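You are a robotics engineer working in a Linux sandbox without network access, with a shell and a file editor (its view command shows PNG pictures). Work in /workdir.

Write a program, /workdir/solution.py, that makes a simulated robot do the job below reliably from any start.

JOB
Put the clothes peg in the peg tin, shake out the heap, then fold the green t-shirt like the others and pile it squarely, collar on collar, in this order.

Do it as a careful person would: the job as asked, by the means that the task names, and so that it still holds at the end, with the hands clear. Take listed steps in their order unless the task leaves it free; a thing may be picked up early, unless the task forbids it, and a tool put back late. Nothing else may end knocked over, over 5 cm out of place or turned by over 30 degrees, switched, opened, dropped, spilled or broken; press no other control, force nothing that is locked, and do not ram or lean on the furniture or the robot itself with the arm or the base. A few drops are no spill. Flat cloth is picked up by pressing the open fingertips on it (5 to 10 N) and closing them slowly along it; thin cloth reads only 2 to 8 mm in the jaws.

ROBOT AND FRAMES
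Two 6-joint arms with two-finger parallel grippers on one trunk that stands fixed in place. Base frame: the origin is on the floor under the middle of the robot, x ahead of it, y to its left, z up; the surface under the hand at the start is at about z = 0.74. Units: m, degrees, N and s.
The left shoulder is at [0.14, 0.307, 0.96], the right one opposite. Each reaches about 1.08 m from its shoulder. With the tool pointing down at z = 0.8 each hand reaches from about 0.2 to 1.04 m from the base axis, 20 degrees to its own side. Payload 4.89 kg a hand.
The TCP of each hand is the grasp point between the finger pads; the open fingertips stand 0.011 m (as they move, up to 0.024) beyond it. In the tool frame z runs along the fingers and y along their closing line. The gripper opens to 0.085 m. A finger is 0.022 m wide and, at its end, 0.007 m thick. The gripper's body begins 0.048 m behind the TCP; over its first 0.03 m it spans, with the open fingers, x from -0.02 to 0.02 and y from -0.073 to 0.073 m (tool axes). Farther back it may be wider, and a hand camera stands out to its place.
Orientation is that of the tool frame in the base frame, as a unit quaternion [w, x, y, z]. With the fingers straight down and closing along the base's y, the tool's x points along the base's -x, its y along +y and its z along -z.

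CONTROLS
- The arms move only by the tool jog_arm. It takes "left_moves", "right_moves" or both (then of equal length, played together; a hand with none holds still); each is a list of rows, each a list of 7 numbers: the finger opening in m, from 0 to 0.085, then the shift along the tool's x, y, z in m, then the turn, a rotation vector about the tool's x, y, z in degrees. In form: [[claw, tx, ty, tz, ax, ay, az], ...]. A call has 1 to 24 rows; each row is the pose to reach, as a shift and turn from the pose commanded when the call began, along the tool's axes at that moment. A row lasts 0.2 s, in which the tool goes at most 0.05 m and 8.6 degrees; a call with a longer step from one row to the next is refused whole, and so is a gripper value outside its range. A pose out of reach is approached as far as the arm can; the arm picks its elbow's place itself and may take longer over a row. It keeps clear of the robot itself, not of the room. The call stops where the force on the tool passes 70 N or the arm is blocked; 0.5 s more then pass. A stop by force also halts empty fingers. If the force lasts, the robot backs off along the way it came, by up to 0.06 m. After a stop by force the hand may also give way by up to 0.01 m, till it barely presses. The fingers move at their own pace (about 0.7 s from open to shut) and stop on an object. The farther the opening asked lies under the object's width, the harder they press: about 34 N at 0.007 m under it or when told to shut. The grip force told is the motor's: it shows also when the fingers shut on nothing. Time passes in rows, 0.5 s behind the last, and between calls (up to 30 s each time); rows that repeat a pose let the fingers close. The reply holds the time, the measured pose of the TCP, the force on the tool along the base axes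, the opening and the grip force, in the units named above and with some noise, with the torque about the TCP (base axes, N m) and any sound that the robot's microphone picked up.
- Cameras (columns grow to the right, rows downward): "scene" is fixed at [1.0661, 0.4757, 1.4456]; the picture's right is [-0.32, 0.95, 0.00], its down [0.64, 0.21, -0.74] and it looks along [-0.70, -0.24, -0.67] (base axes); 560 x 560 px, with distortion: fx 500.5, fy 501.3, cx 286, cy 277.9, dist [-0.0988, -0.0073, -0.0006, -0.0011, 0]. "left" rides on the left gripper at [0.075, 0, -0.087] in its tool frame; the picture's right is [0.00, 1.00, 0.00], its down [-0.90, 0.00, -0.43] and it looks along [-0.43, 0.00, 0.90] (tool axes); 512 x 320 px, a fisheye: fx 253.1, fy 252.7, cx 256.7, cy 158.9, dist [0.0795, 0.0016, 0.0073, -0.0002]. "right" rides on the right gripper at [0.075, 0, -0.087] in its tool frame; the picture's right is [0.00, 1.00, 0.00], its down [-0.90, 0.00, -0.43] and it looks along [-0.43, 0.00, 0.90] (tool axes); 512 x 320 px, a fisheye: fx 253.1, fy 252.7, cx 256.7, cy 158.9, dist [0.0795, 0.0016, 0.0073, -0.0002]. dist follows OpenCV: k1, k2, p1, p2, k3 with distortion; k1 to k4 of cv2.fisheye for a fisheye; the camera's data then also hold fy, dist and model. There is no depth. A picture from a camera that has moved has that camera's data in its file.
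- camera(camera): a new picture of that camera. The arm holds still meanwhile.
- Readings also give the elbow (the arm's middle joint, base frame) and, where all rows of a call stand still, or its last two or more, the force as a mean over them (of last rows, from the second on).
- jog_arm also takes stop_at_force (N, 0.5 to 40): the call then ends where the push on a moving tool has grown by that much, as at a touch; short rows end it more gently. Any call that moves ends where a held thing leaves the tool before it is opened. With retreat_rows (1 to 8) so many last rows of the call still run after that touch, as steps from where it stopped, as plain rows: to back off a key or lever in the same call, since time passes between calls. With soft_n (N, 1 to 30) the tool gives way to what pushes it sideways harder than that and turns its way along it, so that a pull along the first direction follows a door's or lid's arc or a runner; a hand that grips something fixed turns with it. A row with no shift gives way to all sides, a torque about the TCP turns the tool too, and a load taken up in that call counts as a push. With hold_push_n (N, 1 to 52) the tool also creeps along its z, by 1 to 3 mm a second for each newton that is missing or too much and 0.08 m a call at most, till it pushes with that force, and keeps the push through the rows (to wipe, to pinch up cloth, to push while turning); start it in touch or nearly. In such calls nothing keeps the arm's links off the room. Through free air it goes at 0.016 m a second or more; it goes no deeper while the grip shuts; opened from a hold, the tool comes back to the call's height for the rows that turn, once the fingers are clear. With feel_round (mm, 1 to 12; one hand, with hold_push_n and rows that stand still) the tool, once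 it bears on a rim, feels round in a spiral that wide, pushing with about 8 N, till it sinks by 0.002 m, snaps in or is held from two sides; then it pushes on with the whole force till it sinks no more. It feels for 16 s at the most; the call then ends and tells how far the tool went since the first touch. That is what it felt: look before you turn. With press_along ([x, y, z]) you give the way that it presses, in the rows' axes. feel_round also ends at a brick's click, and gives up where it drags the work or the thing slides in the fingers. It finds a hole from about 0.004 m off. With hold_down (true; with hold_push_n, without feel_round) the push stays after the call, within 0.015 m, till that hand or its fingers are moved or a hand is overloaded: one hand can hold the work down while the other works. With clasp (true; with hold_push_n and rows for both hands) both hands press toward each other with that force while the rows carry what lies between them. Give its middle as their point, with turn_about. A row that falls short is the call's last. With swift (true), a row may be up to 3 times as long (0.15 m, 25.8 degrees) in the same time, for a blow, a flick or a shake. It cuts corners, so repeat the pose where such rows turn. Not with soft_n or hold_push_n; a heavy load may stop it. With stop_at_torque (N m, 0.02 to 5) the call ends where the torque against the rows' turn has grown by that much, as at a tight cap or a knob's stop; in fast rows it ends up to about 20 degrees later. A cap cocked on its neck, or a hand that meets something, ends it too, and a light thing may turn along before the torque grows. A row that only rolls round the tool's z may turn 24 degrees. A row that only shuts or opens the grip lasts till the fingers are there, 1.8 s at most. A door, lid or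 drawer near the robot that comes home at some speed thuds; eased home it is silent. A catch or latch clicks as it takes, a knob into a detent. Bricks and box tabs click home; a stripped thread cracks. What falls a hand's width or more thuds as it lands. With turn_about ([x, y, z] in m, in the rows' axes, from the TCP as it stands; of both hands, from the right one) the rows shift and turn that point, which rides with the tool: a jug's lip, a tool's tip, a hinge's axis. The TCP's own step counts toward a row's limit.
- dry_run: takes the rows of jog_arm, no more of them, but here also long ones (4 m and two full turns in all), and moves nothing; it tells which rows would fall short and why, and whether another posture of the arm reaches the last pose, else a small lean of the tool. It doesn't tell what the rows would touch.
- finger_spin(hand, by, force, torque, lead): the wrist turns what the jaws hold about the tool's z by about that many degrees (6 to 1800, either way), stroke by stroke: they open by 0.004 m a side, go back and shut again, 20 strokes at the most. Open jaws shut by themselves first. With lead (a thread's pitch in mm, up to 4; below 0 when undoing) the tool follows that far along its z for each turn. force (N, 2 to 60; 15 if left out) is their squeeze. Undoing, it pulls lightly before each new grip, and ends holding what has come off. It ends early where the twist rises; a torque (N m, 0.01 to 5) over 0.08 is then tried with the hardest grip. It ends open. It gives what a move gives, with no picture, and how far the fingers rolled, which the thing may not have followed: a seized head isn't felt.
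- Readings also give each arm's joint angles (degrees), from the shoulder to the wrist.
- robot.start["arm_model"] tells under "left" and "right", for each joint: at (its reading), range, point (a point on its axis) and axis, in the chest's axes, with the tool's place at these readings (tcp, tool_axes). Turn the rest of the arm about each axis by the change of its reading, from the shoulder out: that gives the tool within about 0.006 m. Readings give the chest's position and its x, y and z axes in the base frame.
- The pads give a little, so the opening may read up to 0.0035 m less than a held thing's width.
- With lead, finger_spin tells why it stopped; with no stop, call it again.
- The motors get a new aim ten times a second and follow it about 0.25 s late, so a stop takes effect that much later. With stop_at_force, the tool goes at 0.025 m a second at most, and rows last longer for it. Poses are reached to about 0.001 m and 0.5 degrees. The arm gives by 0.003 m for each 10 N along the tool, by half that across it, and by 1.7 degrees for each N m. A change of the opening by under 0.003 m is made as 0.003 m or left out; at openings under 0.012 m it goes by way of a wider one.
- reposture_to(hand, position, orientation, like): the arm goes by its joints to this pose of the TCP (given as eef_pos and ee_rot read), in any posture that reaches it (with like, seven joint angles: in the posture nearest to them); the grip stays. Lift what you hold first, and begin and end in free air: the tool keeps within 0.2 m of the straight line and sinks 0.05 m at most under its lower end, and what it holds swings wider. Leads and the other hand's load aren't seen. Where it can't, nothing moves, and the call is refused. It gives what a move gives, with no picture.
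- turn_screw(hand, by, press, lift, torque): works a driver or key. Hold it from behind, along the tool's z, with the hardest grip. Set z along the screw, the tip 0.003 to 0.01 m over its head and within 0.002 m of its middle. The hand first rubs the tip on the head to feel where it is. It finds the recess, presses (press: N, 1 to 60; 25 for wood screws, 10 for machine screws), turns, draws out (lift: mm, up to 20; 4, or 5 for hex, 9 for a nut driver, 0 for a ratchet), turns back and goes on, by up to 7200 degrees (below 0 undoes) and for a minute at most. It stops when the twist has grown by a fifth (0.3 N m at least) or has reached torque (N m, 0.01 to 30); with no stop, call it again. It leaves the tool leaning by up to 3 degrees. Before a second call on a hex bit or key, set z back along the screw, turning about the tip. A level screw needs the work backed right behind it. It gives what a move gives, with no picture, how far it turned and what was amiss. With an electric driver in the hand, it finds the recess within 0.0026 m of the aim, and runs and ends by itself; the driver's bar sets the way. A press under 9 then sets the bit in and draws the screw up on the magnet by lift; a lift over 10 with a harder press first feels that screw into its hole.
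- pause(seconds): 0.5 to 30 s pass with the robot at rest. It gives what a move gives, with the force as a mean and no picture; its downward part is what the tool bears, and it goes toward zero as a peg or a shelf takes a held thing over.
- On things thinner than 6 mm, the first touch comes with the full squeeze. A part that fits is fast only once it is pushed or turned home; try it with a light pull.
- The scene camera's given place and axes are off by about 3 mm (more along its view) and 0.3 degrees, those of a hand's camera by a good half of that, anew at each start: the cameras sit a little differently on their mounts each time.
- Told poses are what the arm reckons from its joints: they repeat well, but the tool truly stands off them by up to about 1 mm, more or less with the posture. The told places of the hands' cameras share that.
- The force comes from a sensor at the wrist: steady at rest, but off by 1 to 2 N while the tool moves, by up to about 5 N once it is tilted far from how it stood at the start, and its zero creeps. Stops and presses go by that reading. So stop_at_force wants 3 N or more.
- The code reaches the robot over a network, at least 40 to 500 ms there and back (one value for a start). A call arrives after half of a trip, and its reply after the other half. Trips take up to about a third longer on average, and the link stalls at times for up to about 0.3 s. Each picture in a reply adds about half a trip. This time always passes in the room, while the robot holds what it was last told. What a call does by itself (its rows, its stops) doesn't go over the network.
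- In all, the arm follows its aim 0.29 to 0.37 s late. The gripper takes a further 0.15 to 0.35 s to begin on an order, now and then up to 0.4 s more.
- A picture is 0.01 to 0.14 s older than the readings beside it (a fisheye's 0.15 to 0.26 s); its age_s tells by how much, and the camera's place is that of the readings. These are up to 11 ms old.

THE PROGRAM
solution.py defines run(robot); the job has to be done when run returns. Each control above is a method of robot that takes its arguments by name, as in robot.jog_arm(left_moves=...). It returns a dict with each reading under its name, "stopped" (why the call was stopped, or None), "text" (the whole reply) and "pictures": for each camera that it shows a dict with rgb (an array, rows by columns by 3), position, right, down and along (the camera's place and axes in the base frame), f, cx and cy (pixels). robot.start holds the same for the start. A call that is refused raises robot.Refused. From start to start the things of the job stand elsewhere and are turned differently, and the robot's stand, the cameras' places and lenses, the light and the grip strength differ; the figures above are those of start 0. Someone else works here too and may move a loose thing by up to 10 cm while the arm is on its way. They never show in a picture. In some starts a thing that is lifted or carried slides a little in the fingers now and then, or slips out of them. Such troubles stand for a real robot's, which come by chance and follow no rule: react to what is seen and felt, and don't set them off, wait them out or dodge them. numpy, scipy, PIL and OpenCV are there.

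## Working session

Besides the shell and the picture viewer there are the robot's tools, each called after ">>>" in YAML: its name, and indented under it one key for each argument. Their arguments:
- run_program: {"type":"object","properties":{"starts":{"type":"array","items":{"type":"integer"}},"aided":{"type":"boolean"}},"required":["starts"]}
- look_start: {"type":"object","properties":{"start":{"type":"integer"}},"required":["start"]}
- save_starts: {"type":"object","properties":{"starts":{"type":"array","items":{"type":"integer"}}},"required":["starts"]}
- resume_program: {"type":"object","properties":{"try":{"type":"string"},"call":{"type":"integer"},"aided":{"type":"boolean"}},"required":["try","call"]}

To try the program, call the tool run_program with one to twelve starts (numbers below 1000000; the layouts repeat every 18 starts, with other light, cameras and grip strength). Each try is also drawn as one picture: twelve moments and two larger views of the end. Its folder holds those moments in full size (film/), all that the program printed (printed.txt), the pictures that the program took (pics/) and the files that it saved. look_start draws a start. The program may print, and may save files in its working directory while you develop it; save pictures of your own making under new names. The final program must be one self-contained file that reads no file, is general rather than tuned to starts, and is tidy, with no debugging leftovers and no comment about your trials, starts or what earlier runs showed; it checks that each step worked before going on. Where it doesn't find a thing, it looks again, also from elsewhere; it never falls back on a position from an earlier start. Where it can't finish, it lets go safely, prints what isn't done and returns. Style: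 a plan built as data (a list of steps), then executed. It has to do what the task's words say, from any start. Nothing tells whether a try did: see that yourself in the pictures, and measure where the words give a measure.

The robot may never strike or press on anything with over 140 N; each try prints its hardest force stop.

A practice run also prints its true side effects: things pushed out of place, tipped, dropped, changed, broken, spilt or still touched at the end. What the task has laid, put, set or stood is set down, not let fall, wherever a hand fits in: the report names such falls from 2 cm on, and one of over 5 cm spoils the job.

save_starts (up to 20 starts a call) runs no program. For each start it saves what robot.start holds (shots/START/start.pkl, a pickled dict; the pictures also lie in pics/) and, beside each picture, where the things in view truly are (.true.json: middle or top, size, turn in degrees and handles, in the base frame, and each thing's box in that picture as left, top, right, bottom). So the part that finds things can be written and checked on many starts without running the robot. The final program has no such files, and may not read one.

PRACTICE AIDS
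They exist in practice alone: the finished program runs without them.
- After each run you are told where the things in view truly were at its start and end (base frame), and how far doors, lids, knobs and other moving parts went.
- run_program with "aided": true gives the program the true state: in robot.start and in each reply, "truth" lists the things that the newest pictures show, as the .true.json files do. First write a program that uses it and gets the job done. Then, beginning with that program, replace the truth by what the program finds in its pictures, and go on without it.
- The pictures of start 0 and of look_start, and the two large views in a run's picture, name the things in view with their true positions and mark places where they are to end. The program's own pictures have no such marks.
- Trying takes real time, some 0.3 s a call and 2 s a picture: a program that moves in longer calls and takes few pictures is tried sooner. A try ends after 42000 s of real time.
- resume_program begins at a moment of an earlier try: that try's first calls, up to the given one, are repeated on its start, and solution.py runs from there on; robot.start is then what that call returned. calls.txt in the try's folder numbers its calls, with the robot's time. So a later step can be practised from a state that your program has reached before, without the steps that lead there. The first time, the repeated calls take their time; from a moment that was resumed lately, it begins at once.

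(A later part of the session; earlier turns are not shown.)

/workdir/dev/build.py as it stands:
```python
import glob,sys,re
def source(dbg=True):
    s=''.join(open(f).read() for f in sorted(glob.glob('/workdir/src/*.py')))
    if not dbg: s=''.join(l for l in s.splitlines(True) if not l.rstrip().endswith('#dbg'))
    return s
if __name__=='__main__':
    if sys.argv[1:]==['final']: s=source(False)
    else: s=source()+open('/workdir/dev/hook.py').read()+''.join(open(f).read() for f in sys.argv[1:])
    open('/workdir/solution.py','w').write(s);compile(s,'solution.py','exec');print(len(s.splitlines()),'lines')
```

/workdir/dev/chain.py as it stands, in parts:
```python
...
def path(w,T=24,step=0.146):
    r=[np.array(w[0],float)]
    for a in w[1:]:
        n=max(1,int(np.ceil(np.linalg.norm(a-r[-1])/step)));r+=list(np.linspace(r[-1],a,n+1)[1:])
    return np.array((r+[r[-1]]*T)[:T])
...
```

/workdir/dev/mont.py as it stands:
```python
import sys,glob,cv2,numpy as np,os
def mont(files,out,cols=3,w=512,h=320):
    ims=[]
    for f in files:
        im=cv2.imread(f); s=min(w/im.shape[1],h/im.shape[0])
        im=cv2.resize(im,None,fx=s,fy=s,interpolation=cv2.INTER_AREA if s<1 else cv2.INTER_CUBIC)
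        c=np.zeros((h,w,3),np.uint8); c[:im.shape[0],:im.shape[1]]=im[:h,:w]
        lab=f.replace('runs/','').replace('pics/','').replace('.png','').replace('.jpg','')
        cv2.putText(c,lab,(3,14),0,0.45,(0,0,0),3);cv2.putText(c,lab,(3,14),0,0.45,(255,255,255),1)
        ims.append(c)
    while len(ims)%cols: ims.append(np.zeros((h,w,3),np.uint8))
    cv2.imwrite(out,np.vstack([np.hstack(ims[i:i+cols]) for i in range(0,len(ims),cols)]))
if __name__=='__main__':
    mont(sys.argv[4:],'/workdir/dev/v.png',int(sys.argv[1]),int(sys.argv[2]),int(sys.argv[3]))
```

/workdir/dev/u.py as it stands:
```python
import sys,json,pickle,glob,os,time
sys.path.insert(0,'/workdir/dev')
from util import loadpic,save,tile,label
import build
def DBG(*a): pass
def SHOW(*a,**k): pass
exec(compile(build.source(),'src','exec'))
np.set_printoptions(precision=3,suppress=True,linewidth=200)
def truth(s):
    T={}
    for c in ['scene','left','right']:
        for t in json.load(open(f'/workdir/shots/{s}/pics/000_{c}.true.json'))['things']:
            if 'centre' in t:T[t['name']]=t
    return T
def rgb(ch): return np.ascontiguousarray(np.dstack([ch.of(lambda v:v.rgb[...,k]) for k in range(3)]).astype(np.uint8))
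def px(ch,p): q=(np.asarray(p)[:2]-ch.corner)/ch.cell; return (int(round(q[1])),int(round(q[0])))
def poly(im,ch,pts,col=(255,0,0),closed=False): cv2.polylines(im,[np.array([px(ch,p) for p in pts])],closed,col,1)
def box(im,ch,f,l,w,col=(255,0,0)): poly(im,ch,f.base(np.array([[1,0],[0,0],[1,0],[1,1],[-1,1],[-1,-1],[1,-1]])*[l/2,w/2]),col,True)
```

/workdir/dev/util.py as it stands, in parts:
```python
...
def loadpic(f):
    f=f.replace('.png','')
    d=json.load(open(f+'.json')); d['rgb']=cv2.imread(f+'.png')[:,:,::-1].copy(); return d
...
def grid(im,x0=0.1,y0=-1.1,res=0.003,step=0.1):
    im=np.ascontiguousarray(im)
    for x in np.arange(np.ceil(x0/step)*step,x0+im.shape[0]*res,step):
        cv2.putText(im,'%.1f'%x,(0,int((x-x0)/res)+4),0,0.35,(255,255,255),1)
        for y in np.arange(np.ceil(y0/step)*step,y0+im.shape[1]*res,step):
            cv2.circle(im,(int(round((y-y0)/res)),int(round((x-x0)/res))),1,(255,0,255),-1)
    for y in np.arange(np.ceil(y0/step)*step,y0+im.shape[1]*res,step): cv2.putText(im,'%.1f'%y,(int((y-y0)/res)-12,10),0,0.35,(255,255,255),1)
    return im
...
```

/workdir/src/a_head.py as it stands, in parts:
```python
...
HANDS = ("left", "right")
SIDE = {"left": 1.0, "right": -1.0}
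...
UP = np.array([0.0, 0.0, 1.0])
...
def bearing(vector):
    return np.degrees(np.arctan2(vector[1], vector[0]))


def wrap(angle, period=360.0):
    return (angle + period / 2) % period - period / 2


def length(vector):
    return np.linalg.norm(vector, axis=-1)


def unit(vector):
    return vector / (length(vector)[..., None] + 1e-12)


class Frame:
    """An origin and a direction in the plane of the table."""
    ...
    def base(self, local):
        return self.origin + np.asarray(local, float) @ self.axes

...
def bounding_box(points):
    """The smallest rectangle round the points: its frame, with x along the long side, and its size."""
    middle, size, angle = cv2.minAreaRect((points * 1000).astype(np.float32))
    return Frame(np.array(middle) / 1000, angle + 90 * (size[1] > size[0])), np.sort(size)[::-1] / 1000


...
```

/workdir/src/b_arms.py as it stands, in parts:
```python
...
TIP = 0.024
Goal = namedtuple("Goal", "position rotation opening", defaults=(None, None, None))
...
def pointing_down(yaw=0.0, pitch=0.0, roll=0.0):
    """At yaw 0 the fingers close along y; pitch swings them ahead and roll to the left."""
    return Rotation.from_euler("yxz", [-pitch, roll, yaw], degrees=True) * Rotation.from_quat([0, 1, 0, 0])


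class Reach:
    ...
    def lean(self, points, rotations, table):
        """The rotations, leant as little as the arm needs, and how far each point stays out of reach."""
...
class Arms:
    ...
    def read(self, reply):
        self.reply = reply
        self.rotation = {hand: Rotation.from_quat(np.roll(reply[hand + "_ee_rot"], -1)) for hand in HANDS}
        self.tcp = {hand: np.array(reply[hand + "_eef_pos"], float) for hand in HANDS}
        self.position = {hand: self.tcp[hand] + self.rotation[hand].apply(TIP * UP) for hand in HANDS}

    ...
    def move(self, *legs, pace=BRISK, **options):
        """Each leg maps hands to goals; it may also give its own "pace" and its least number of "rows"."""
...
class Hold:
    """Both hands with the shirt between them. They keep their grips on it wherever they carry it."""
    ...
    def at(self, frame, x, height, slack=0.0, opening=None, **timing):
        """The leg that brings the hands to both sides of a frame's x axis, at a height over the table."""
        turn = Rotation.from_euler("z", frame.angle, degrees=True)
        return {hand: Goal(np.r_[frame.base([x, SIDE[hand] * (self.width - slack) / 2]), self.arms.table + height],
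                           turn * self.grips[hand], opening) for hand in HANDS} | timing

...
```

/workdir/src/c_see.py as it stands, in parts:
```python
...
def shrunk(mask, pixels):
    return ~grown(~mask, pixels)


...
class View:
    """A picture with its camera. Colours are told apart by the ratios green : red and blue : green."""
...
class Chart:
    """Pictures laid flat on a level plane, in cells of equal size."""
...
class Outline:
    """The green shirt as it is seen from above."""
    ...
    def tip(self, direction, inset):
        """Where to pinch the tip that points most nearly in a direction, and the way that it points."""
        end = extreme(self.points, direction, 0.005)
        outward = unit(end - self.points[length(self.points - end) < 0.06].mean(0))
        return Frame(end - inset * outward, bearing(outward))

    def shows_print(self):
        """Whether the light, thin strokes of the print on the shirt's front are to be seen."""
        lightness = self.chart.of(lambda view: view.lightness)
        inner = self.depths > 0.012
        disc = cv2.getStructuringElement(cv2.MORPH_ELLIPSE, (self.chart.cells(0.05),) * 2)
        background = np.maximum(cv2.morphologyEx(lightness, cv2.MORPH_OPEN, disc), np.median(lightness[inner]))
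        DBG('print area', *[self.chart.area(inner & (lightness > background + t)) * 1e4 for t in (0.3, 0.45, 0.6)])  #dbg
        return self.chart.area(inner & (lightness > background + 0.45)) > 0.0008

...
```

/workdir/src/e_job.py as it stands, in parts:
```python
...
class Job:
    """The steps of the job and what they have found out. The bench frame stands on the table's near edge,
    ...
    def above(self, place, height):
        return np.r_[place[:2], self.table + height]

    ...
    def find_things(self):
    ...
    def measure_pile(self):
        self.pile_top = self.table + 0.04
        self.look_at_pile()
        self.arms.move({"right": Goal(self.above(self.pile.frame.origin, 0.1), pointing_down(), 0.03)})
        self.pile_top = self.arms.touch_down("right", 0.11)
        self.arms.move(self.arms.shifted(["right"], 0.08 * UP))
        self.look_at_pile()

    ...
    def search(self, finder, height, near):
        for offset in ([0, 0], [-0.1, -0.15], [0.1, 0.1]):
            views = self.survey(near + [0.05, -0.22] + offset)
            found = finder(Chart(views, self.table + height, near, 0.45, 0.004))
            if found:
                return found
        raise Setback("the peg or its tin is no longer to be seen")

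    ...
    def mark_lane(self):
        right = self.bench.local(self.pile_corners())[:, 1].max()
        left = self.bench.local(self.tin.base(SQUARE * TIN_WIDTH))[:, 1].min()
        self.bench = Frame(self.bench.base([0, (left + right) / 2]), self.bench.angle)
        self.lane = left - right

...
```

View /workdir/dev/v.png

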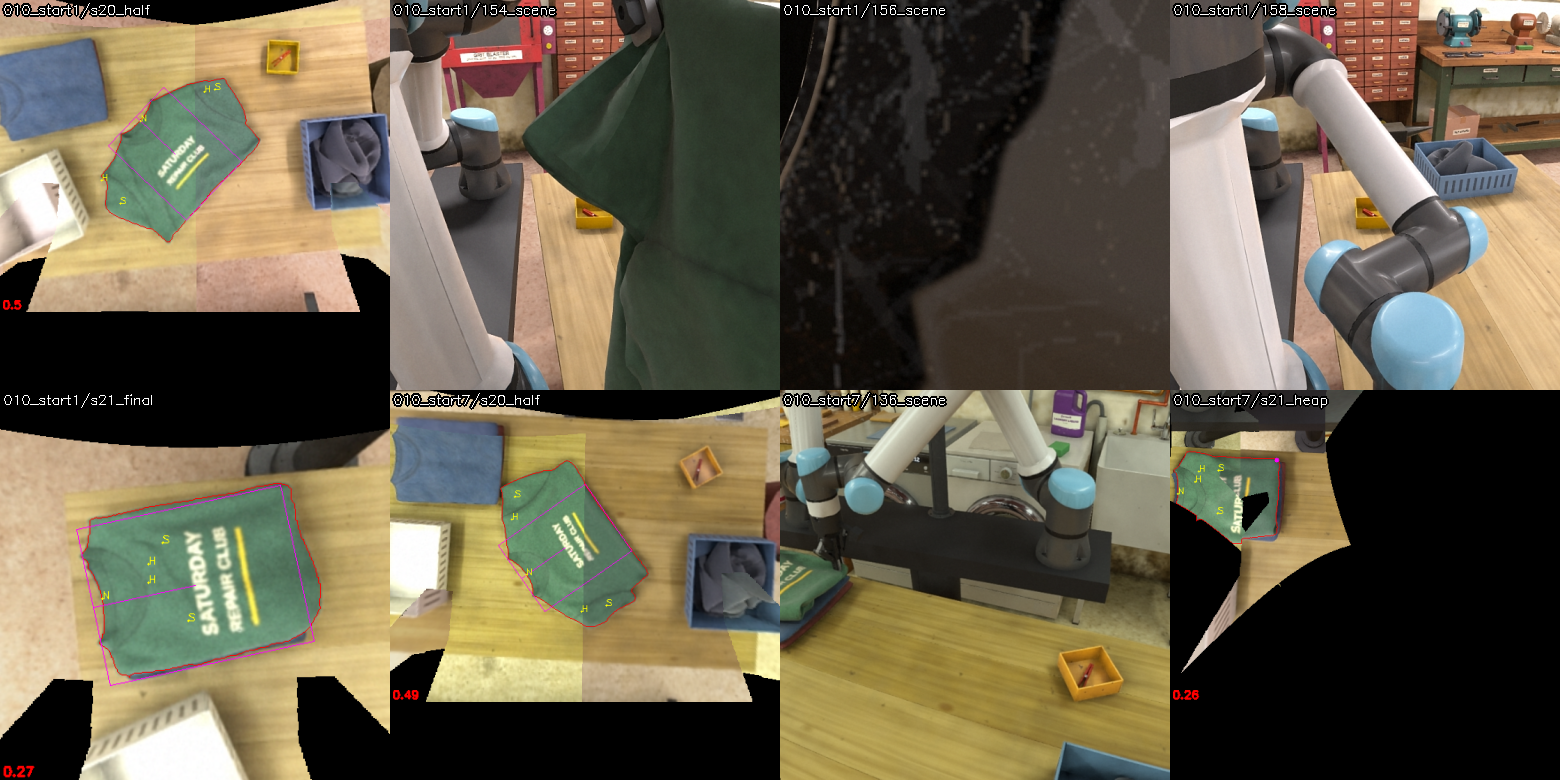

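```bash
cd /workdir && python3 - <<'E'
s=open('dev/mont.py').read()
s=s.replace("im=cv2.imread(f); s=","im=cv2.imread(f)\n        if f.endswith(('_flat.png','_half.png')): im=im[20:390,90:430]\n        s=")
s=s.replace(".replace('.png','')",".replace('.png','').replace('_start',':')")
open('dev/mont.py','w').write(s)
E
python3 dev/mont.py 7 222 242 runs/010_start{1,2,3,14,7}/s*_flat.png $(ls runs/010_start5/s*_flat.png | head -2)
```

```text
(no output)
```

View /workdir/dev/v.png

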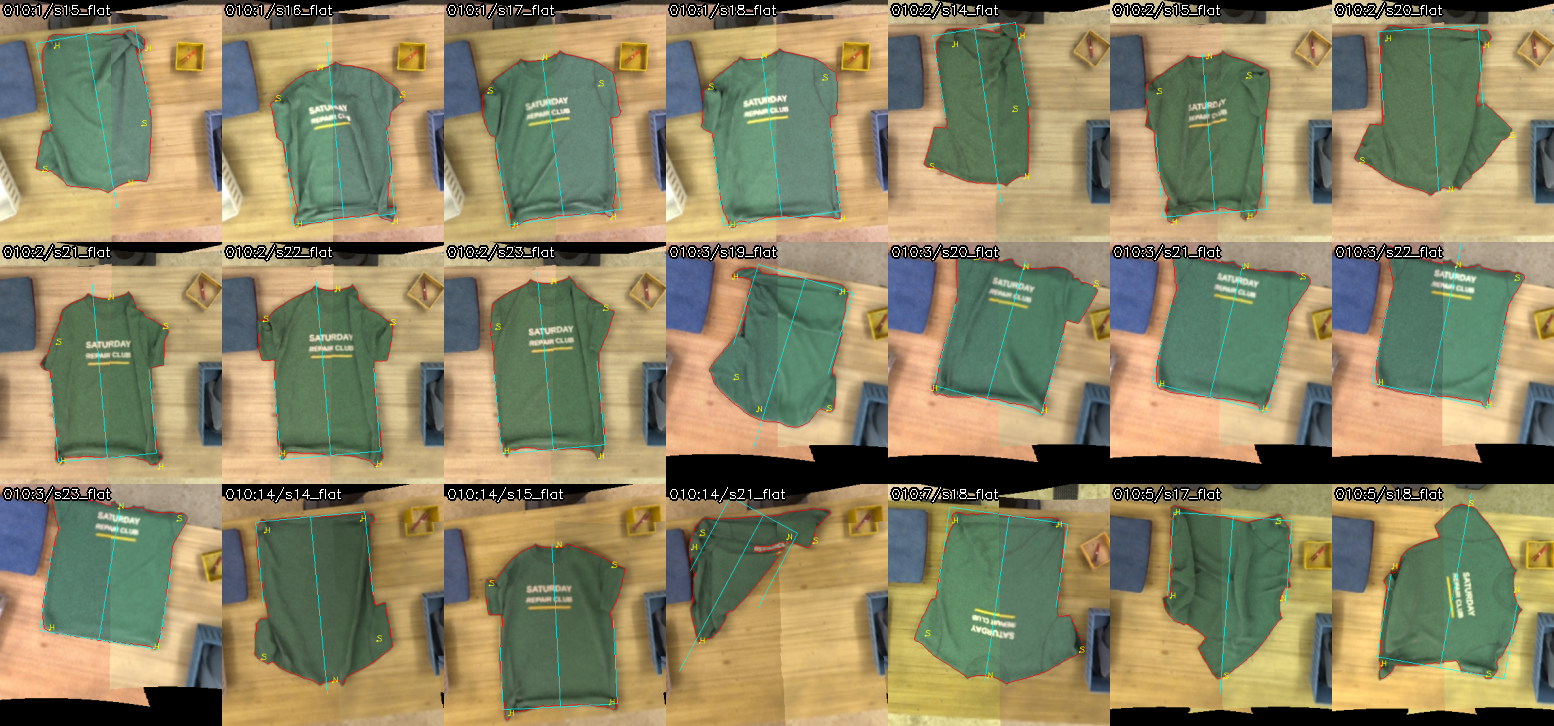

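```bash
cd /workdir && python3 - <<'E'
import cv2,numpy as np
ims=[]
for f,(r,c) in [('2/s20',(35,160)),('2/s21',(275,160)),('2/s22',(275,160)),('14/s15',(275,160)),('1/s17',(275,170)),('7/s18',(35,170))]:
    im=cv2.imread(f'runs/010_start{f}_flat.png')[r:r+115,c:c+200];ims.append(cv2.resize(im,None,fx=2.6,fy=2.6,interpolation=cv2.INTER_CUBIC))
a=np.vstack([np.hstack(ims[:3]),np.hstack(ims[3:])])
import glob
fs=sorted(glob.glob('runs/010_start2/film/*'))[-1:]+sorted(glob.glob('runs/009_start6/film/*'))[-1:]+sorted(glob.glob('runs/009_start14/film/*'))[-1:]+sorted(glob.glob('runs/010_start3/film/*'))[-1:]
b=np.hstack([cv2.resize(cv2.imread(f)[:480,:640],(390,292)) for f in fs]);print(cv2.imread(fs[0]).shape)
cv2.imwrite('dev/v.png',np.vstack([a,b]))
E
grep -A8 "s21_flat" runs/010_start2/log.txt | sed 's/  */ /g' | cut -c1-170 | tail -7; grep -B2 "caught no" runs/010_start{2,14}/log.txt -h | sed 's/  */ /g' | cut -c1-200
```

```text
(400, 640, 3)
133[3554|326.6] 10 sw l:[1.037 0.264 0.778] F[-1 0 -1] g50.4 r:[ 1.032 -0.091 0.779] F[ 0 -2 2] g50.8 
134[3592|330.1] 10 ho l:[1.042 0.261 0.777] F[-3 -4 8] g6.5 r:[ 1.035 -0.088 0.781] F[0 0 8] g5.2 
135[3634|333.6] 12 sw l:[0.498 0.275 1.492] F[-2 -1 -1] g5.2 r:[ 0.493 -0.071 1.489] F[ 1 -1 0] g4.3 
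136[3651|335.3] 14 st l:[0.498 0.285 1.492] F[-2 -4 -1] g5.2 r:[ 0.493 -0.081 1.489] F[ 0 2 -1] g4.3 stopped in row 5 (left hand): the force on the tool changed by as muc
width True 0.3631
137[3687|339.1] 14 sw l:[0.496 0.262 1.492] F[-1 0 -2] g4.9 r:[ 0.492 -0.079 1.492] F[ 0 -1 -1] g4.3 
138[3741|344.0] 20 sw l:[1.008 0.269 0.79 ] F[-1 -3 0] g4.9 r:[ 1.004 -0.087 0.788] F[0 1 0] g4.3 
 83[2049|197.4] 10 sw l:[1.019 0.212 0.779] F[0 0 0] g49.7 r:[ 1.035 -0.087 0.778] F[ 1 -2 5] g50.4 
 84[2071|199.1] 10 ho l:[1.021 0.212 0.775] F[-2 0 6] g50.0 r:[ 1.035 -0.087 0.778] F[ 0 -2 6] g50.4 right hand out of reach, approached as far as the arm can: row 4 (row 4: joint 3 at its end (1 is a
SETBACK a pinch caught no cloth
--
 83[1861|192.7] 12 sw l:[ 0.995 -0.026 0.773] F[ 2 -1 -1] g49.7 r:[ 1.038 -0.423 0.767] F[-1 -1 1] g49.7 left hand out of reach, approached as far as the arm can: row 12 (row 12: joint 3 at its end (1
 84[1871|193.8] 10 ho l:[ 0.995 -0.026 0.77 ] F[ 2 -1 -1] g49.7 r:[ 1.038 -0.423 0.765] F[-1 0 1] g49.7 left hand out of reach, approached as far as the arm can: row 1 (row 1: joint 3 at its end (1 is
SETBACK a pinch caught no cloth
```

View /workdir/dev/v.png

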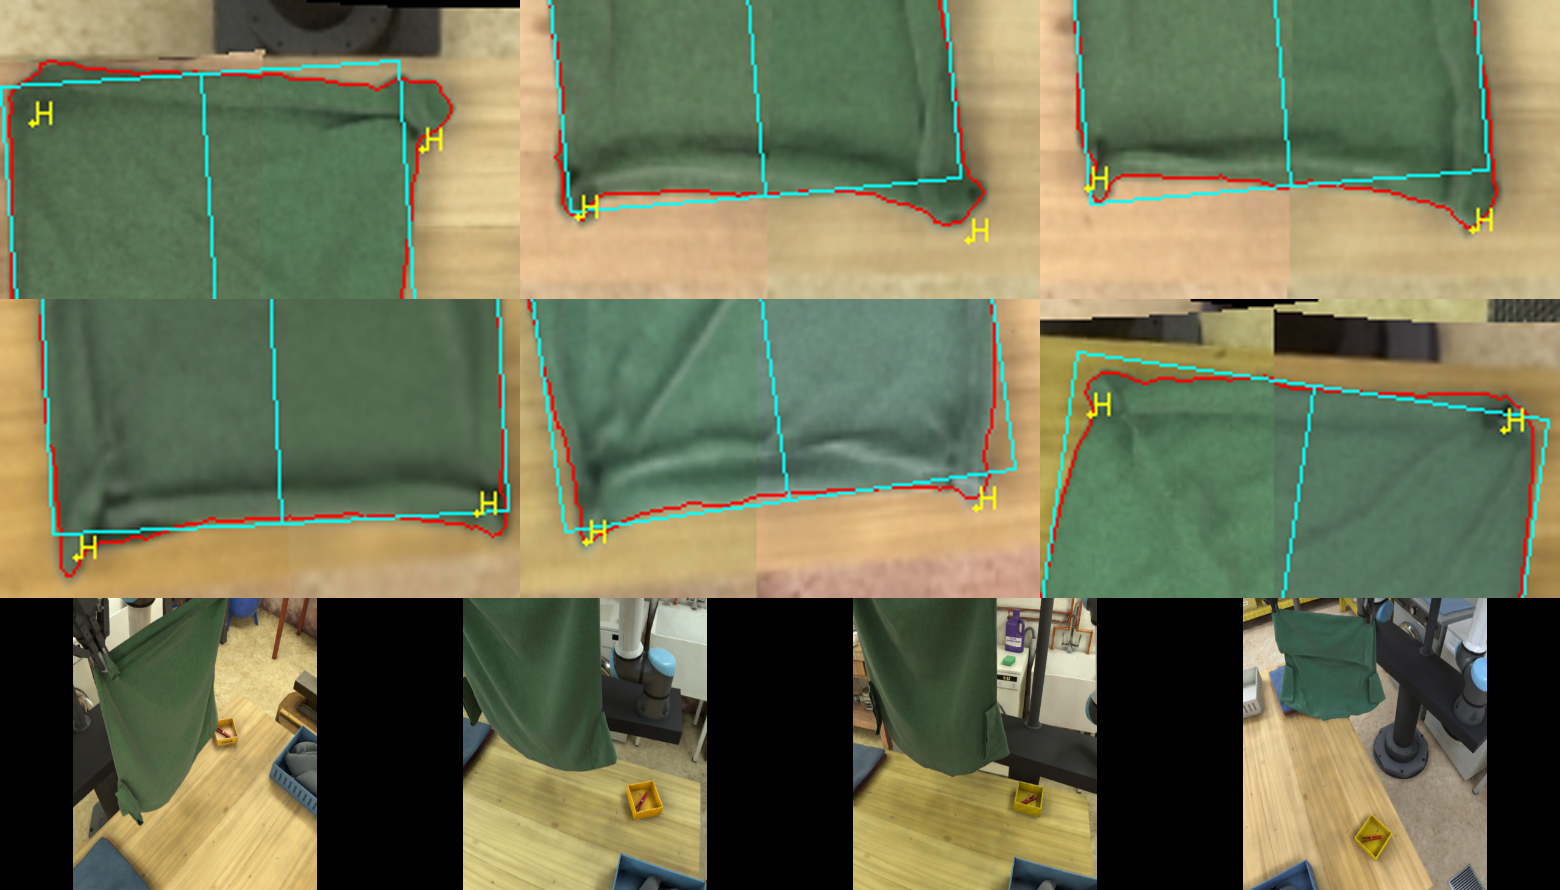

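```bash
cd /workdir && python3 - <<'E'
s=open('dev/mont.py').read()
s=s.replace("        s=min","        if f.endswith('_tip.png') and len(im)==300: im=im[20:240,40:260]\n        s=min")
open('dev/mont.py','w').write(s)
E
python3 dev/mont.py 8 195 195 runs/010_start{1,7}/s*_tip.png $(ls runs/010_start2/s*_tip.png | head -4) $(ls runs/010_start14/s*_tip.png | head -4) runs/010_start3/s*_tip.png runs/010_start5/s*_tip.png $(ls runs/010_start14/s*_tip.png | sed -n 7,8p); grep -B7 "isn't in view" runs/010_start5/log.txt | sed 's/  */ /g' | cut -c1-170; grep -B3 "slipped" runs/010_start3/log.txt | sed 's/  */ /g' | cut -c1-170
```

```text
 57[1170|118.2] 14 st l:[0.633 0.285 1.486] F[ 0 0 -1] g3.9 r:[ 0.592 -0.196 1.486] F[0 0 0] g3.9 
width False 0.4806
 58[1275|124.6] 24 sw l:[0.692 0.219 1.257] F[-1 1 0] g3.9 r:[ 0.643 -0.143 1.587] F[ 0 -1 1] g3.9 
 59[1312|126.5] 5 sw l:[0.896 0.202 1.244] F[ 0 0 -1] g3.6 r:[ 0.853 -0.162 1.568] F[ 0 -2 1] g3.9 
 60[1380|130.4] 15 l:[0.539 0.233 0.887] F[0 0 0] g3.6 r:[ 0.507 -0.126 1.228] F[ 0 1 -1] g3.9 
 61[1470|135.6] 16 sw l:[0.541 0.273 0.867] F[-1 1 0] g3.9 r:[0.732 0.015 1.038] F[0 0 0] g85.2 
 62[1475| 0.0] pic right [[0.493,0.172,0.478],[0.545,0.29,0.859],[0.456,0.337,0.367],[0.453,0.211,0.117]] [0.383,0.277,0.205] 0.09 0.86
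SETBACK the green t-shirt isn't in view
tip [0.352 0.065] 0.0113
 65[1370|136.6] 10 sw l:[0.723 0.317 1.473] F[0 1 0] g4.9 r:[ 0.658 -0.025 1.468] F[1 0 0] g4.2 
 66[1414|139.3] 14 st l:[0.733 0.356 1.471] F[ 0 2 -1] g4.9 r:[ 0.653 -0.065 1.47 ] F[ 1 -1 0] g0.0 stopped in row 11 (right hand): the force on the tool changed by as mu
SETBACK the shirt has slipped out of the fingers
```

View /workdir/dev/v.png

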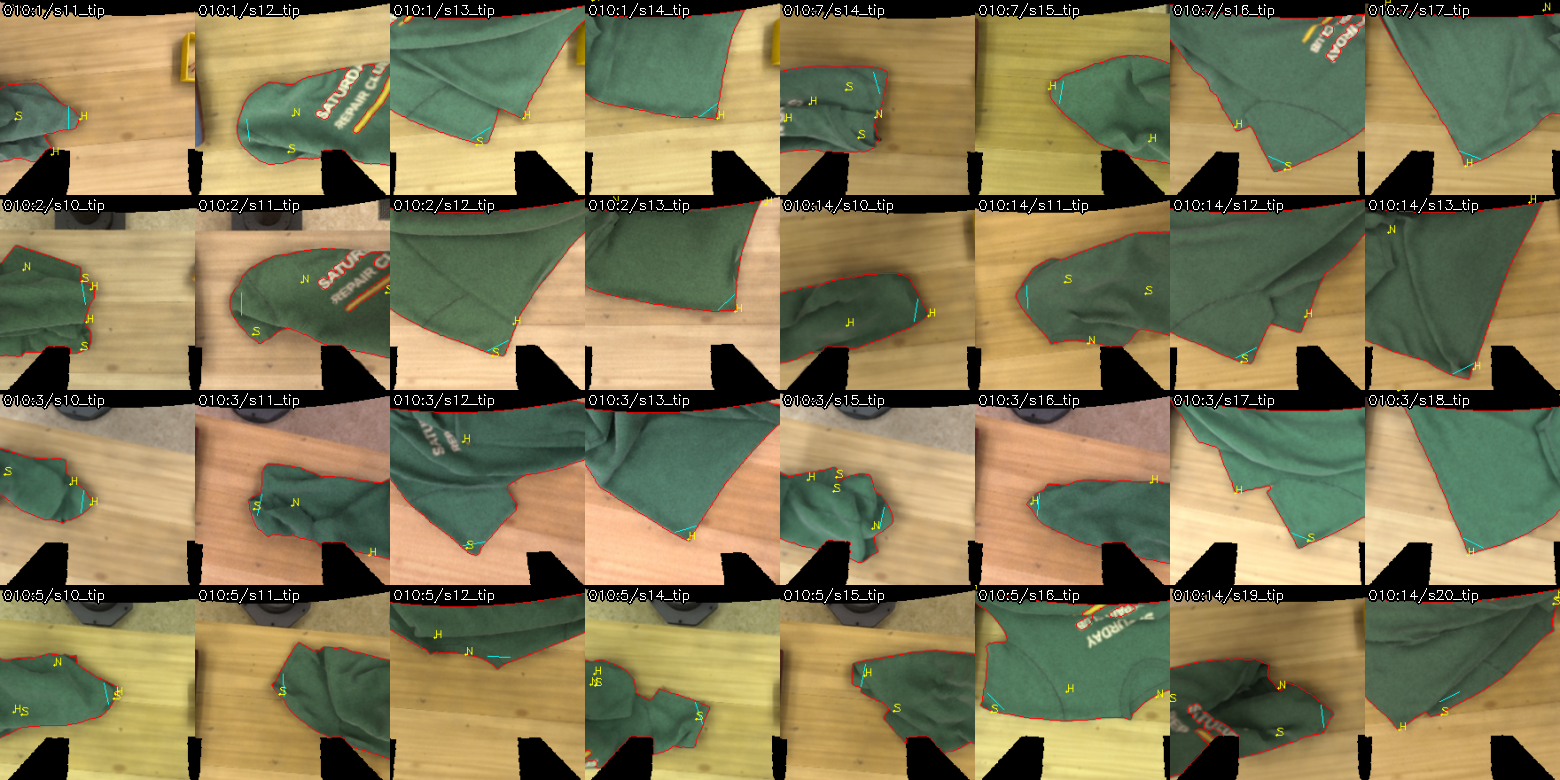

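```bash
cd /workdir && python3 - <<'E'
p='src/c_see.py';s=open(p).read()
s=s.replace('''    def shows_print(self):''','''    def is_hem_corner(self, tip):
        """Whether two long, straight edges meet about squarely at a tip."""
        edge = self.mask & ~shrunk(self.mask, 1) & shrunk(self.chart.seen, 3)
        local = tip.local(self.chart.grid[edge])
        angles = []
        for side in SIDE.values():
            points = local[(local[:, 1] * side > 0) & (length(local) > 0.035) & (length(local) < 0.21)]
            if len(points) < 0.08 / self.chart.cell:
                return False
            frame, size = bounding_box(points)
            DBG('edge', size)  #dbg
            if size[1] > 0.016:
                return False
            angles.append(frame.angle)
        DBG('angle', wrap(angles[0] - angles[1], 180))  #dbg
        return abs(wrap(angles[0] - angles[1], 180)) > 70

    def shows_print(self):''')
open(p,'w').write(s)
E
cat >> dev/u.py <<'E'
import re,ast,types
def shows(run,tag):
    """For each SHOW of a tag in a run: name, job state, the views taken last, truth corners, following log lines."""
    d='/workdir/runs/'+run;P=[f for f in sorted(glob.glob(d+'/pics/*.png')) if '/000_' not in f]
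    L=open(d+'/log.txt').read().split('\n');P=P[len(P)-sum(' pic ' in l for l in L):]
    S=[l.split('\t') for l in open(d+'/states.txt')];J=types.SimpleNamespace(**eval(S[-1][2]),table=float(S[-1][3]));F=[];C=None
    for i,l in enumerate(L):
        if ' pic ' in l:
            F.append(P[len(F)]);m=re.search(r'pic (\w+) (\[\[\S*) (\S*)',l)
            if m: C=np.array(ast.literal_eval(m[2])+[ast.literal_eval(m[3])])
        if re.search(r'show s\d+_'+tag,l):
            yield l.split()[1],J,[View(loadpic(f),True,J.tints.get(f[:-4].split('_')[-1])) for f in F[-2:]],C,L[i+1:i+8]
E
cat > dev/a.py <<'E'
import sys;sys.path.insert(0,'/workdir/dev')
import u
from u import *
out=[]
u.DBG=lambda *a: out.append(f'{a[1][1]*1000:.0f}' if a[0]=='edge' else f'a{abs(a[1]):.0f}')
R={'H':[],'S':[]}
for run in sorted(os.listdir('runs')):
    if run[:3] not in sys.argv[1:]: continue
    for name,J,V,C,L in shows(run,'tip'):
        m=re.search(r'[lr]:\[([^\]]*)\]',L[0])
        if not m: continue
        p=np.array(m[1].split(),float)[:2];o=Outline(Chart(V[-1:],J.table+.006,p,.3,.002))
        near=o.points[length(o.points-p)<.07];d=unit(p-near.mean(0))
        out.clear();r=o.is_hem_corner(Frame(p,bearing(d)));k=length(C[:,:2]-p)
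        if abs(wrap(bearing(d)-J.bench.angle))<62: R['H' if k.argmin()<2 and k.min()<.05 else 'S'].append(f"{run[1:3]}:{run[9:]}/{name[1:3]} {'Y' if r else 'n'} {' '.join(out)}")
for k in R: print(k,' | '.join(R[k]))
E
python3 dev/a.py 009 010
```

```text
H 09:14/20 n 21 | 09:3/23 n 13 31 | 09:6/18 n 41 | 10:1/14 Y 7 7 a85 | 10:14/13 Y 3 9 a88 | 10:2/13 Y 9 5 a85 | 10:2/19 n 4 59 | 10:3/13 Y 7 3 a88 | 10:3/18 Y 12 4 a84 | 10:7/17 Y 9 5 a86
S 09:0/14 n 37 | 09:0/21 n 40 | 09:1/17 n 21 | 09:1/22 n 26 | 09:14/26 Y 16 7 a83 | 09:3/17 n 37 | 09:3/28 n 163 | 09:6/24 n 6 37 | 09:8/20 n 8 168 | 10:1/13 n 47 | 10:14/12 n 55 | 10:14/20 n 11 65 | 10:14/25 n 47 | 10:2/12 Y 11 6 a81 | 10:3/12 n 44 | 10:3/17 n 7 54 | 10:5/12 n 4 19 | 10:5/16 n 7 52 | 10:7/16 n 9 30
```

```bash
cd /workdir && cat > dev/x2.py <<'E'

def _study(job):
    arms=job.arms;job.find_things();job.measure_pile();job.mark_lane();P=job.pile;W=P.width;top=job.pile_top-job.table;F=0.2
    DBG('PILE',P.frame.origin,P.frame.angle,job.bench.origin,job.bench.angle)
    for s in (-1,1):
      place=Frame(P.frame.base([-0.025,s*W/2]),P.frame.angle+90)
      mid=Frame(job.bench.base([0.3,-0.1]),P.frame.angle+90)
      arms.move({h:Goal(job.above(mid.base([0,SIDE[h]*0.128]),0.5),pointing_down(P.frame.angle),0.0) for h in HANDS})
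      hold=Hold(arms);g0=dict(hold.grips)
      for tilt in (-40,-20,0,20,40):
        hold.grips={h:Rotation.from_euler('y',-tilt,degrees=True)*g0[h] for h in HANDS}
        path=[(W-F,W+F+.03),(W-F/2,W+F/2),(W+.02,W-.03),(W/2,W/2),(.015,.02),(-.025,.03),(-.025,.12)]
        mv={}
        for h in HANDS:
            rows=[];back=arms.rotation[h].inv()
            for x,z in path:
                g=hold.at(place,-s*x,top+z)[h];r=arms.reach[h].lean(g.position[None],g.rotation,job.table)[0][0]
                rows.append([0.0]+back.apply(g.position-r.apply(TIP*UP)-arms.tcp[h]).tolist()+(back*r).as_rotvec(degrees=True).tolist())
            mv[h+'_moves']=rows
        t=job.robot.r.dry_run(**mv)
        DBG('DRY',s,tilt,{k:v for k,v in t.items() if k!='pictures'})
def _run(robot): _study(Job(robot))
E
python3 dev/build.py dev/x2.py
```

```text
1278 lines
```

>>> run_program:
  starts: [1,3,10,14]

```text
start 1: the program ran to its end; ended at 26 s after 24 calls; force stops 0; side effects: none; picture: runs/011_start1/film.png
truly, at the start (base frame, m): clothes peg middle [0.281, 0.218, 0.737], turned 88.0 degrees; peg tin top [0.367, 0.318, 0.735], turned -93.0 degrees; green work t-shirt middle [0.497, 0.005, 0.786], its own corners (two of the hem, then the upper outer ends) [[0.583, -0.021, 0.733], [0.542, -0.007, 0.733], [0.566, 0.056, 0.749], [0.574, 0.041, 0.732]], the middle of its top edge [0.478, 0.011, 0.827], 10% lying open; peg tin middle [0.367, 0.318, 0.751], turned -93.0 degrees; grey work shorts middle [0.691, 0.509, 0.771], its own corners (two of the hem, then the upper outer ends) [[0.657, 0.452, 0.738], [0.762, 0.423, 0.738], [0.744, 0.611, 0.738], [0.625, 0.531, 0.738]], the middle of its top edge [0.599, 0.59, 0.737], 20% lying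 open; small laundry basket middle [0.693, 0.51, 0.776], turned -85.0 degrees
truly, at the end (base frame, m): clothes peg middle [0.281, 0.218, 0.737], turned 88.0 degrees; peg tin top [0.367, 0.318, 0.735], turned -93.0 degrees; green work t-shirt middle [0.497, 0.005, 0.786], its own corners (two of the hem, then the upper outer ends) [[0.583, -0.021, 0.733], [0.542, -0.007, 0.733], [0.566, 0.056, 0.749], [0.574, 0.041, 0.732]], the middle of its top edge [0.478, 0.011, 0.827], 10% lying open

start 3: the program ran to its end; ended at 18 s after 23 calls; force stops 0; side effects: none; picture: runs/011_start3/film.png
truly, at the start (base frame, m): clothes peg middle [0.687, 0.372, 0.738], turned 142.0 degrees; peg tin top [0.747, 0.513, 0.736], turned -77.0 degrees; green work t-shirt middle [0.798, 0.104, 0.786], its own corners (two of the hem, then the upper outer ends) [[0.873, 0.054, 0.733], [0.837, 0.079, 0.733], [0.879, 0.133, 0.749], [0.882, 0.116, 0.733]], the middle of its top edge [0.781, 0.115, 0.828], 10% lying open; folded blue t-shirt middle [0.627, -0.332, 0.761], turned 171.0 degrees; folded red t-shirt middle [0.624, -0.339, 0.741], turned 169.0 degrees
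truly, at the end (base frame, m): clothes peg middle [0.687, 0.372, 0.738], turned 142.0 degrees; peg tin top [0.747, 0.513, 0.736], turned -77.0 degrees; green work t-shirt middle [0.798, 0.104, 0.786], its own corners (two of the hem, then the upper outer ends) [[0.873, 0.054, 0.733], [0.837, 0.079, 0.733], [0.879, 0.133, 0.749], [0.882, 0.116, 0.733]], the middle of its top edge [0.781, 0.115, 0.828], 10% lying open

start 10: the program ran to its end; ended at 24 s after 23 calls; force stops 0; side effects: none; picture: runs/011_start10/film.png
truly, at the start (base frame, m): clothes peg middle [0.361, 0.359, 0.746], turned -107.0 degrees; peg tin top [0.457, 0.487, 0.744], turned -87.0 degrees; green work t-shirt middle [0.499, 0.164, 0.781], its own corners (two of the hem, then the upper outer ends) [[0.388, 0.158, 0.743], [0.51, 0.191, 0.742], [0.406, 0.064, 0.744], [0.421, 0.231, 0.742]], the middle of its top edge [0.616, 0.13, 0.743], 12% lying open; peg tin middle [0.457, 0.487, 0.76], turned -87.0 degrees
truly, at the end (base frame, m): clothes peg middle [0.361, 0.359, 0.746], turned -107.0 degrees; peg tin top [0.457, 0.487, 0.744], turned -87.0 degrees; green work t-shirt middle [0.499, 0.164, 0.781], its own corners (two of the hem, then the upper outer ends) [[0.388, 0.158, 0.743], [0.51, 0.191, 0.742], [0.406, 0.064, 0.744], [0.421, 0.231, 0.742]], the middle of its top edge [0.616, 0.13, 0.743], 12% lying open

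start 14: the program ran to its end; ended at 21 s after 23 calls; force stops 0; side effects: none; picture: runs/011_start14/film.png
truly, at the start (base frame, m): clothes peg middle [0.33, -0.065, 0.744], turned -134.0 degrees; peg tin top [0.316, 0.079, 0.742], turned -84.0 degrees; green work t-shirt middle [0.507, -0.274, 0.792], its own corners (two of the hem, then the upper outer ends) [[0.419, -0.251, 0.74], [0.461, -0.263, 0.739], [0.438, -0.327, 0.756], [0.43, -0.312, 0.739]], the middle of its top edge [0.526, -0.279, 0.834], 10% lying open; grey work shorts middle [0.702, 0.229, 0.778], its own corners (two of the hem, then the upper outer ends) [[0.669, 0.171, 0.744], [0.774, 0.145, 0.744], [0.751, 0.332, 0.744], [0.634, 0.248, 0.744]], the middle of its top edge [0.607, 0.307, 0.744], 20% lying open; small laundry basket middle [0.704, 0.229, 0.783], turned -83.0 degrees; peg tin middle [0.316, 0.079, 0.758], turned -84.0 degrees
truly, at the end (base frame, m): clothes peg middle [0.33, -0.065, 0.744], turned -134.0 degrees; peg tin top [0.316, 0.079, 0.742], turned -84.0 degrees; green work t-shirt middle [0.507, -0.274, 0.792], its own corners (two of the hem, then the upper outer ends) [[0.419, -0.251, 0.74], [0.461, -0.263, 0.739], [0.438, -0.327, 0.756], [0.43, -0.312, 0.739]], the middle of its top edge [0.526, -0.279, 0.834], 10% lying open
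```

```bash
cd /workdir && grep -h "PILE" runs/011_start*/log.txt; grep -h "DRY" runs/011_start14/log.txt | cut -c1-700 | sed -n '3p;7p;8p'; tail -3 runs/011_start3/log.txt | cut -c1-300
```

```text
PILE [ 0.473 -0.46 ] 282.3172 [ 0.24 -0.03] 6.0
PILE [ 0.442 -0.32 ] 271.3543 [0.255 0.142] 0.0
PILE [ 0.505 -0.757] 278.9579 [ 0.263 -0.294] 7.0
PILE [ 0.623 -0.327] 261.2027 [0.539 0.17 ] -11.0
DRY -1 0 {'stopped': None, 'text': 'left hand would fall short: row 1, 2, 3, 4, 5, 6 (row 1: the arm would meet the other arm; short by 0.096 m and 16.0 degrees; another posture of the arm reaches the last pose)\nright hand would fall short: row 2, 5 (row 2: the arm would meet the other arm; short by 0.149 m and 0.0 degrees; another posture of the arm reaches the last pose)', 'left hand would fall short': 'row 1, 2, 3, 4, 5, 6 (row 1: the arm would meet the other arm; short by 0.096 m and 16.0 degrees; another posture of the arm reaches the last pose)', 'right hand would fall short': 'row 2, 5 (row 2: the arm would meet the other arm; short by 0.149 m and 0.0 degrees; another posture of the 
DRY 1 -20 {'stopped': None, 'text': 'left hand would fall short: row 1, 2, 3, 4, 5, 6, 7 (row 1: joint 3 at its end (1 is at the shoulder); short by 0.094 m and 18.0 degrees; no clear posture reaches the last pose from here)', 'left hand would fall short': 'row 1, 2, 3, 4, 5, 6, 7 (row 1: joint 3 at its end (1 is at the shoulder); short by 0.094 m and 18.0 degrees; no clear posture reaches the last pose from here)'}
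DRY 1 0 {'stopped': None, 'text': 'left hand would fall short: row 1, 2, 3, 5, 6, 7 (row 1: joint 3 at its end (1 is at the shoulder); short by 0.086 m and 16.0 degrees; no clear posture reaches the last pose from here)\nright hand would fall short: row 3 (row 3: the arm would meet the other arm; short by 0.123 m and 0.0 degrees; another posture of the arm reaches the last pose)', 'left hand would fall short': 'row 1, 2, 3, 5, 6, 7 (row 1: joint 3 at its end (1 is at the shoulder); short by 0.086 m and 16.0 degrees; no clear posture reaches the last pose from here)', 'right hand would fall short': 'row 3 (row 3: the arm would meet the other arm; short by 0.123 m and 0.0 degrees; another post
DRY 1 20 {'stopped': None, 'text': 'every row is in reach', 'every row is in reach': ''}
DRY 1 40 {'stopped': None, 'text': 'every row is in reach', 'every row is in reach': ''}
END
```

```bash
cd /workdir && cat > dev/dry.py <<'E'
import re,sys,glob
for d in sys.argv[1:]:
    out=[]
    for l in open(d+'/log.txt'):
        if l.startswith('DRY'):
            t=re.search(r"'text': (['\"])(.*?)\1, '",l)[2]
            r=[f"{h[0]}{rows.replace(', ','')}:{'arm' if 'other arm' in why else 'body' if 'body' in why else why[:7].replace('joint ','j')}{float(m)*100:.0f}" for h,rows,why,m in re.findall(r'(\w+) hand would fall short: row ([\d, ]+) \(row \d+: (.*?); short by ([\d.]+)',t)]
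            out.append(' '.join(l[:l.index('{')].split()[1:])+' '+(' '.join(r) or 'OK'))
    print(d[5:],' | '.join(out))
E
python3 dev/dry.py runs/011_*; python3 - <<'E'
import pickle,numpy as np
s=pickle.load(open('/workdir/shots/1/start.pkl','rb'))
for h in ('left','right'):
    print({k:np.round(v,3).tolist() for k,v in s['arm_model'][h].items()})
E
cat dev/kin.py
```

```text
011_start1 -1 -40 OK | -1 -20 OK | -1 0 l67:arm2 | -1 20 l56:arm7 n56:arm3 | -1 40 l125:arm1 n125:arm1 | 1 -40 OK | 1 -20 OK | 1 0 OK | 1 20 l3:arm10 n3:arm8 | 1 40 l23:arm5 n3:arm15
011_start10 -1 -40 OK | -1 -20 OK | -1 0 OK | -1 20 OK | -1 40 r67:body4 | 1 -40 OK | 1 -20 OK | 1 0 OK | 1 20 r34:body9 | 1 40 l3:arm2 n234:body2
011_start14 -1 -40 l1234567:j310 n1:arm6 | -1 -20 l1234567:j35 n1:arm4 | -1 0 l123456:arm10 n25:arm15 | -1 20 l1234567:arm16 n245:arm15 | -1 40 l1234567:arm21 n17:arm21 | 1 -40 l1234567:j314 n567:arm5 | 1 -20 l1234567:j39 | 1 0 l123567:j39 n3:arm12 | 1 20 l1234567:j312 n567:arm2 | 1 40 l1234567:j320 n7:arm5
011_start3 -1 -40 OK | -1 -20 OK | -1 0 OK | -1 20 OK | -1 40 OK | 1 -40 OK | 1 -20 OK | 1 0 OK | 1 20 OK | 1 40 OK


SIDE = {"left": 1.0, "right": -1.0}
OTHER = {"left": "right", "right": "left"}
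BASE = {h: np.array([0.06, 0.42 * SIDE[h], 0.96]) for h in HANDS}


def azimuth(h, p):
    d = np.asarray(p, float)[:2] - BASE[h][:2]
    return np.degrees(np.arctan2(d[1], d[0]) + SIDE[h] * np.arcsin(min(1.0, 0.134 / np.linalg.norm(d))))


def stretch(h, p, r):
    """Shoulder to wrist distance (0.817 at most), wrist bend and roll."""
    x, _, z = r.as_matrix().T
    w = np.asarray(p, float) - 0.242 * z
    a = np.radians(azimuth(h, w))
    n = np.array([-np.sin(a), np.cos(a), 0])
    link = np.cross(z, n)
    link /= np.linalg.norm(link)
    d = w - 0.1 * link - BASE[h]
    return np.linalg.norm(d - n * (d @ n)), np.degrees(np.arccos(z @ n)), np.degrees(np.arctan2(np.cross(-link, x) @ z, -link @ x))


def radial(h, p, pitch=0.0, roll=0.0):
    return down(azimuth(h, p), pitch) * Rot.from_euler("z", roll, degrees=True)Traceback (most recent call last):
  File "<stdin>", line 4, in <module>
    return _wrapfunc(a, 'round', decimals=decimals, out=out)
    return _wrapit(obj, method, *args, **kwds)
    result = getattr(arr, method)(*args, **kwds)
numpy._core._exceptions._UFuncOutputCastingError: Cannot cast ufunc 'multiply' output from dtype('float64') to dtype('bool') with casting rule 'same_kind'
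```

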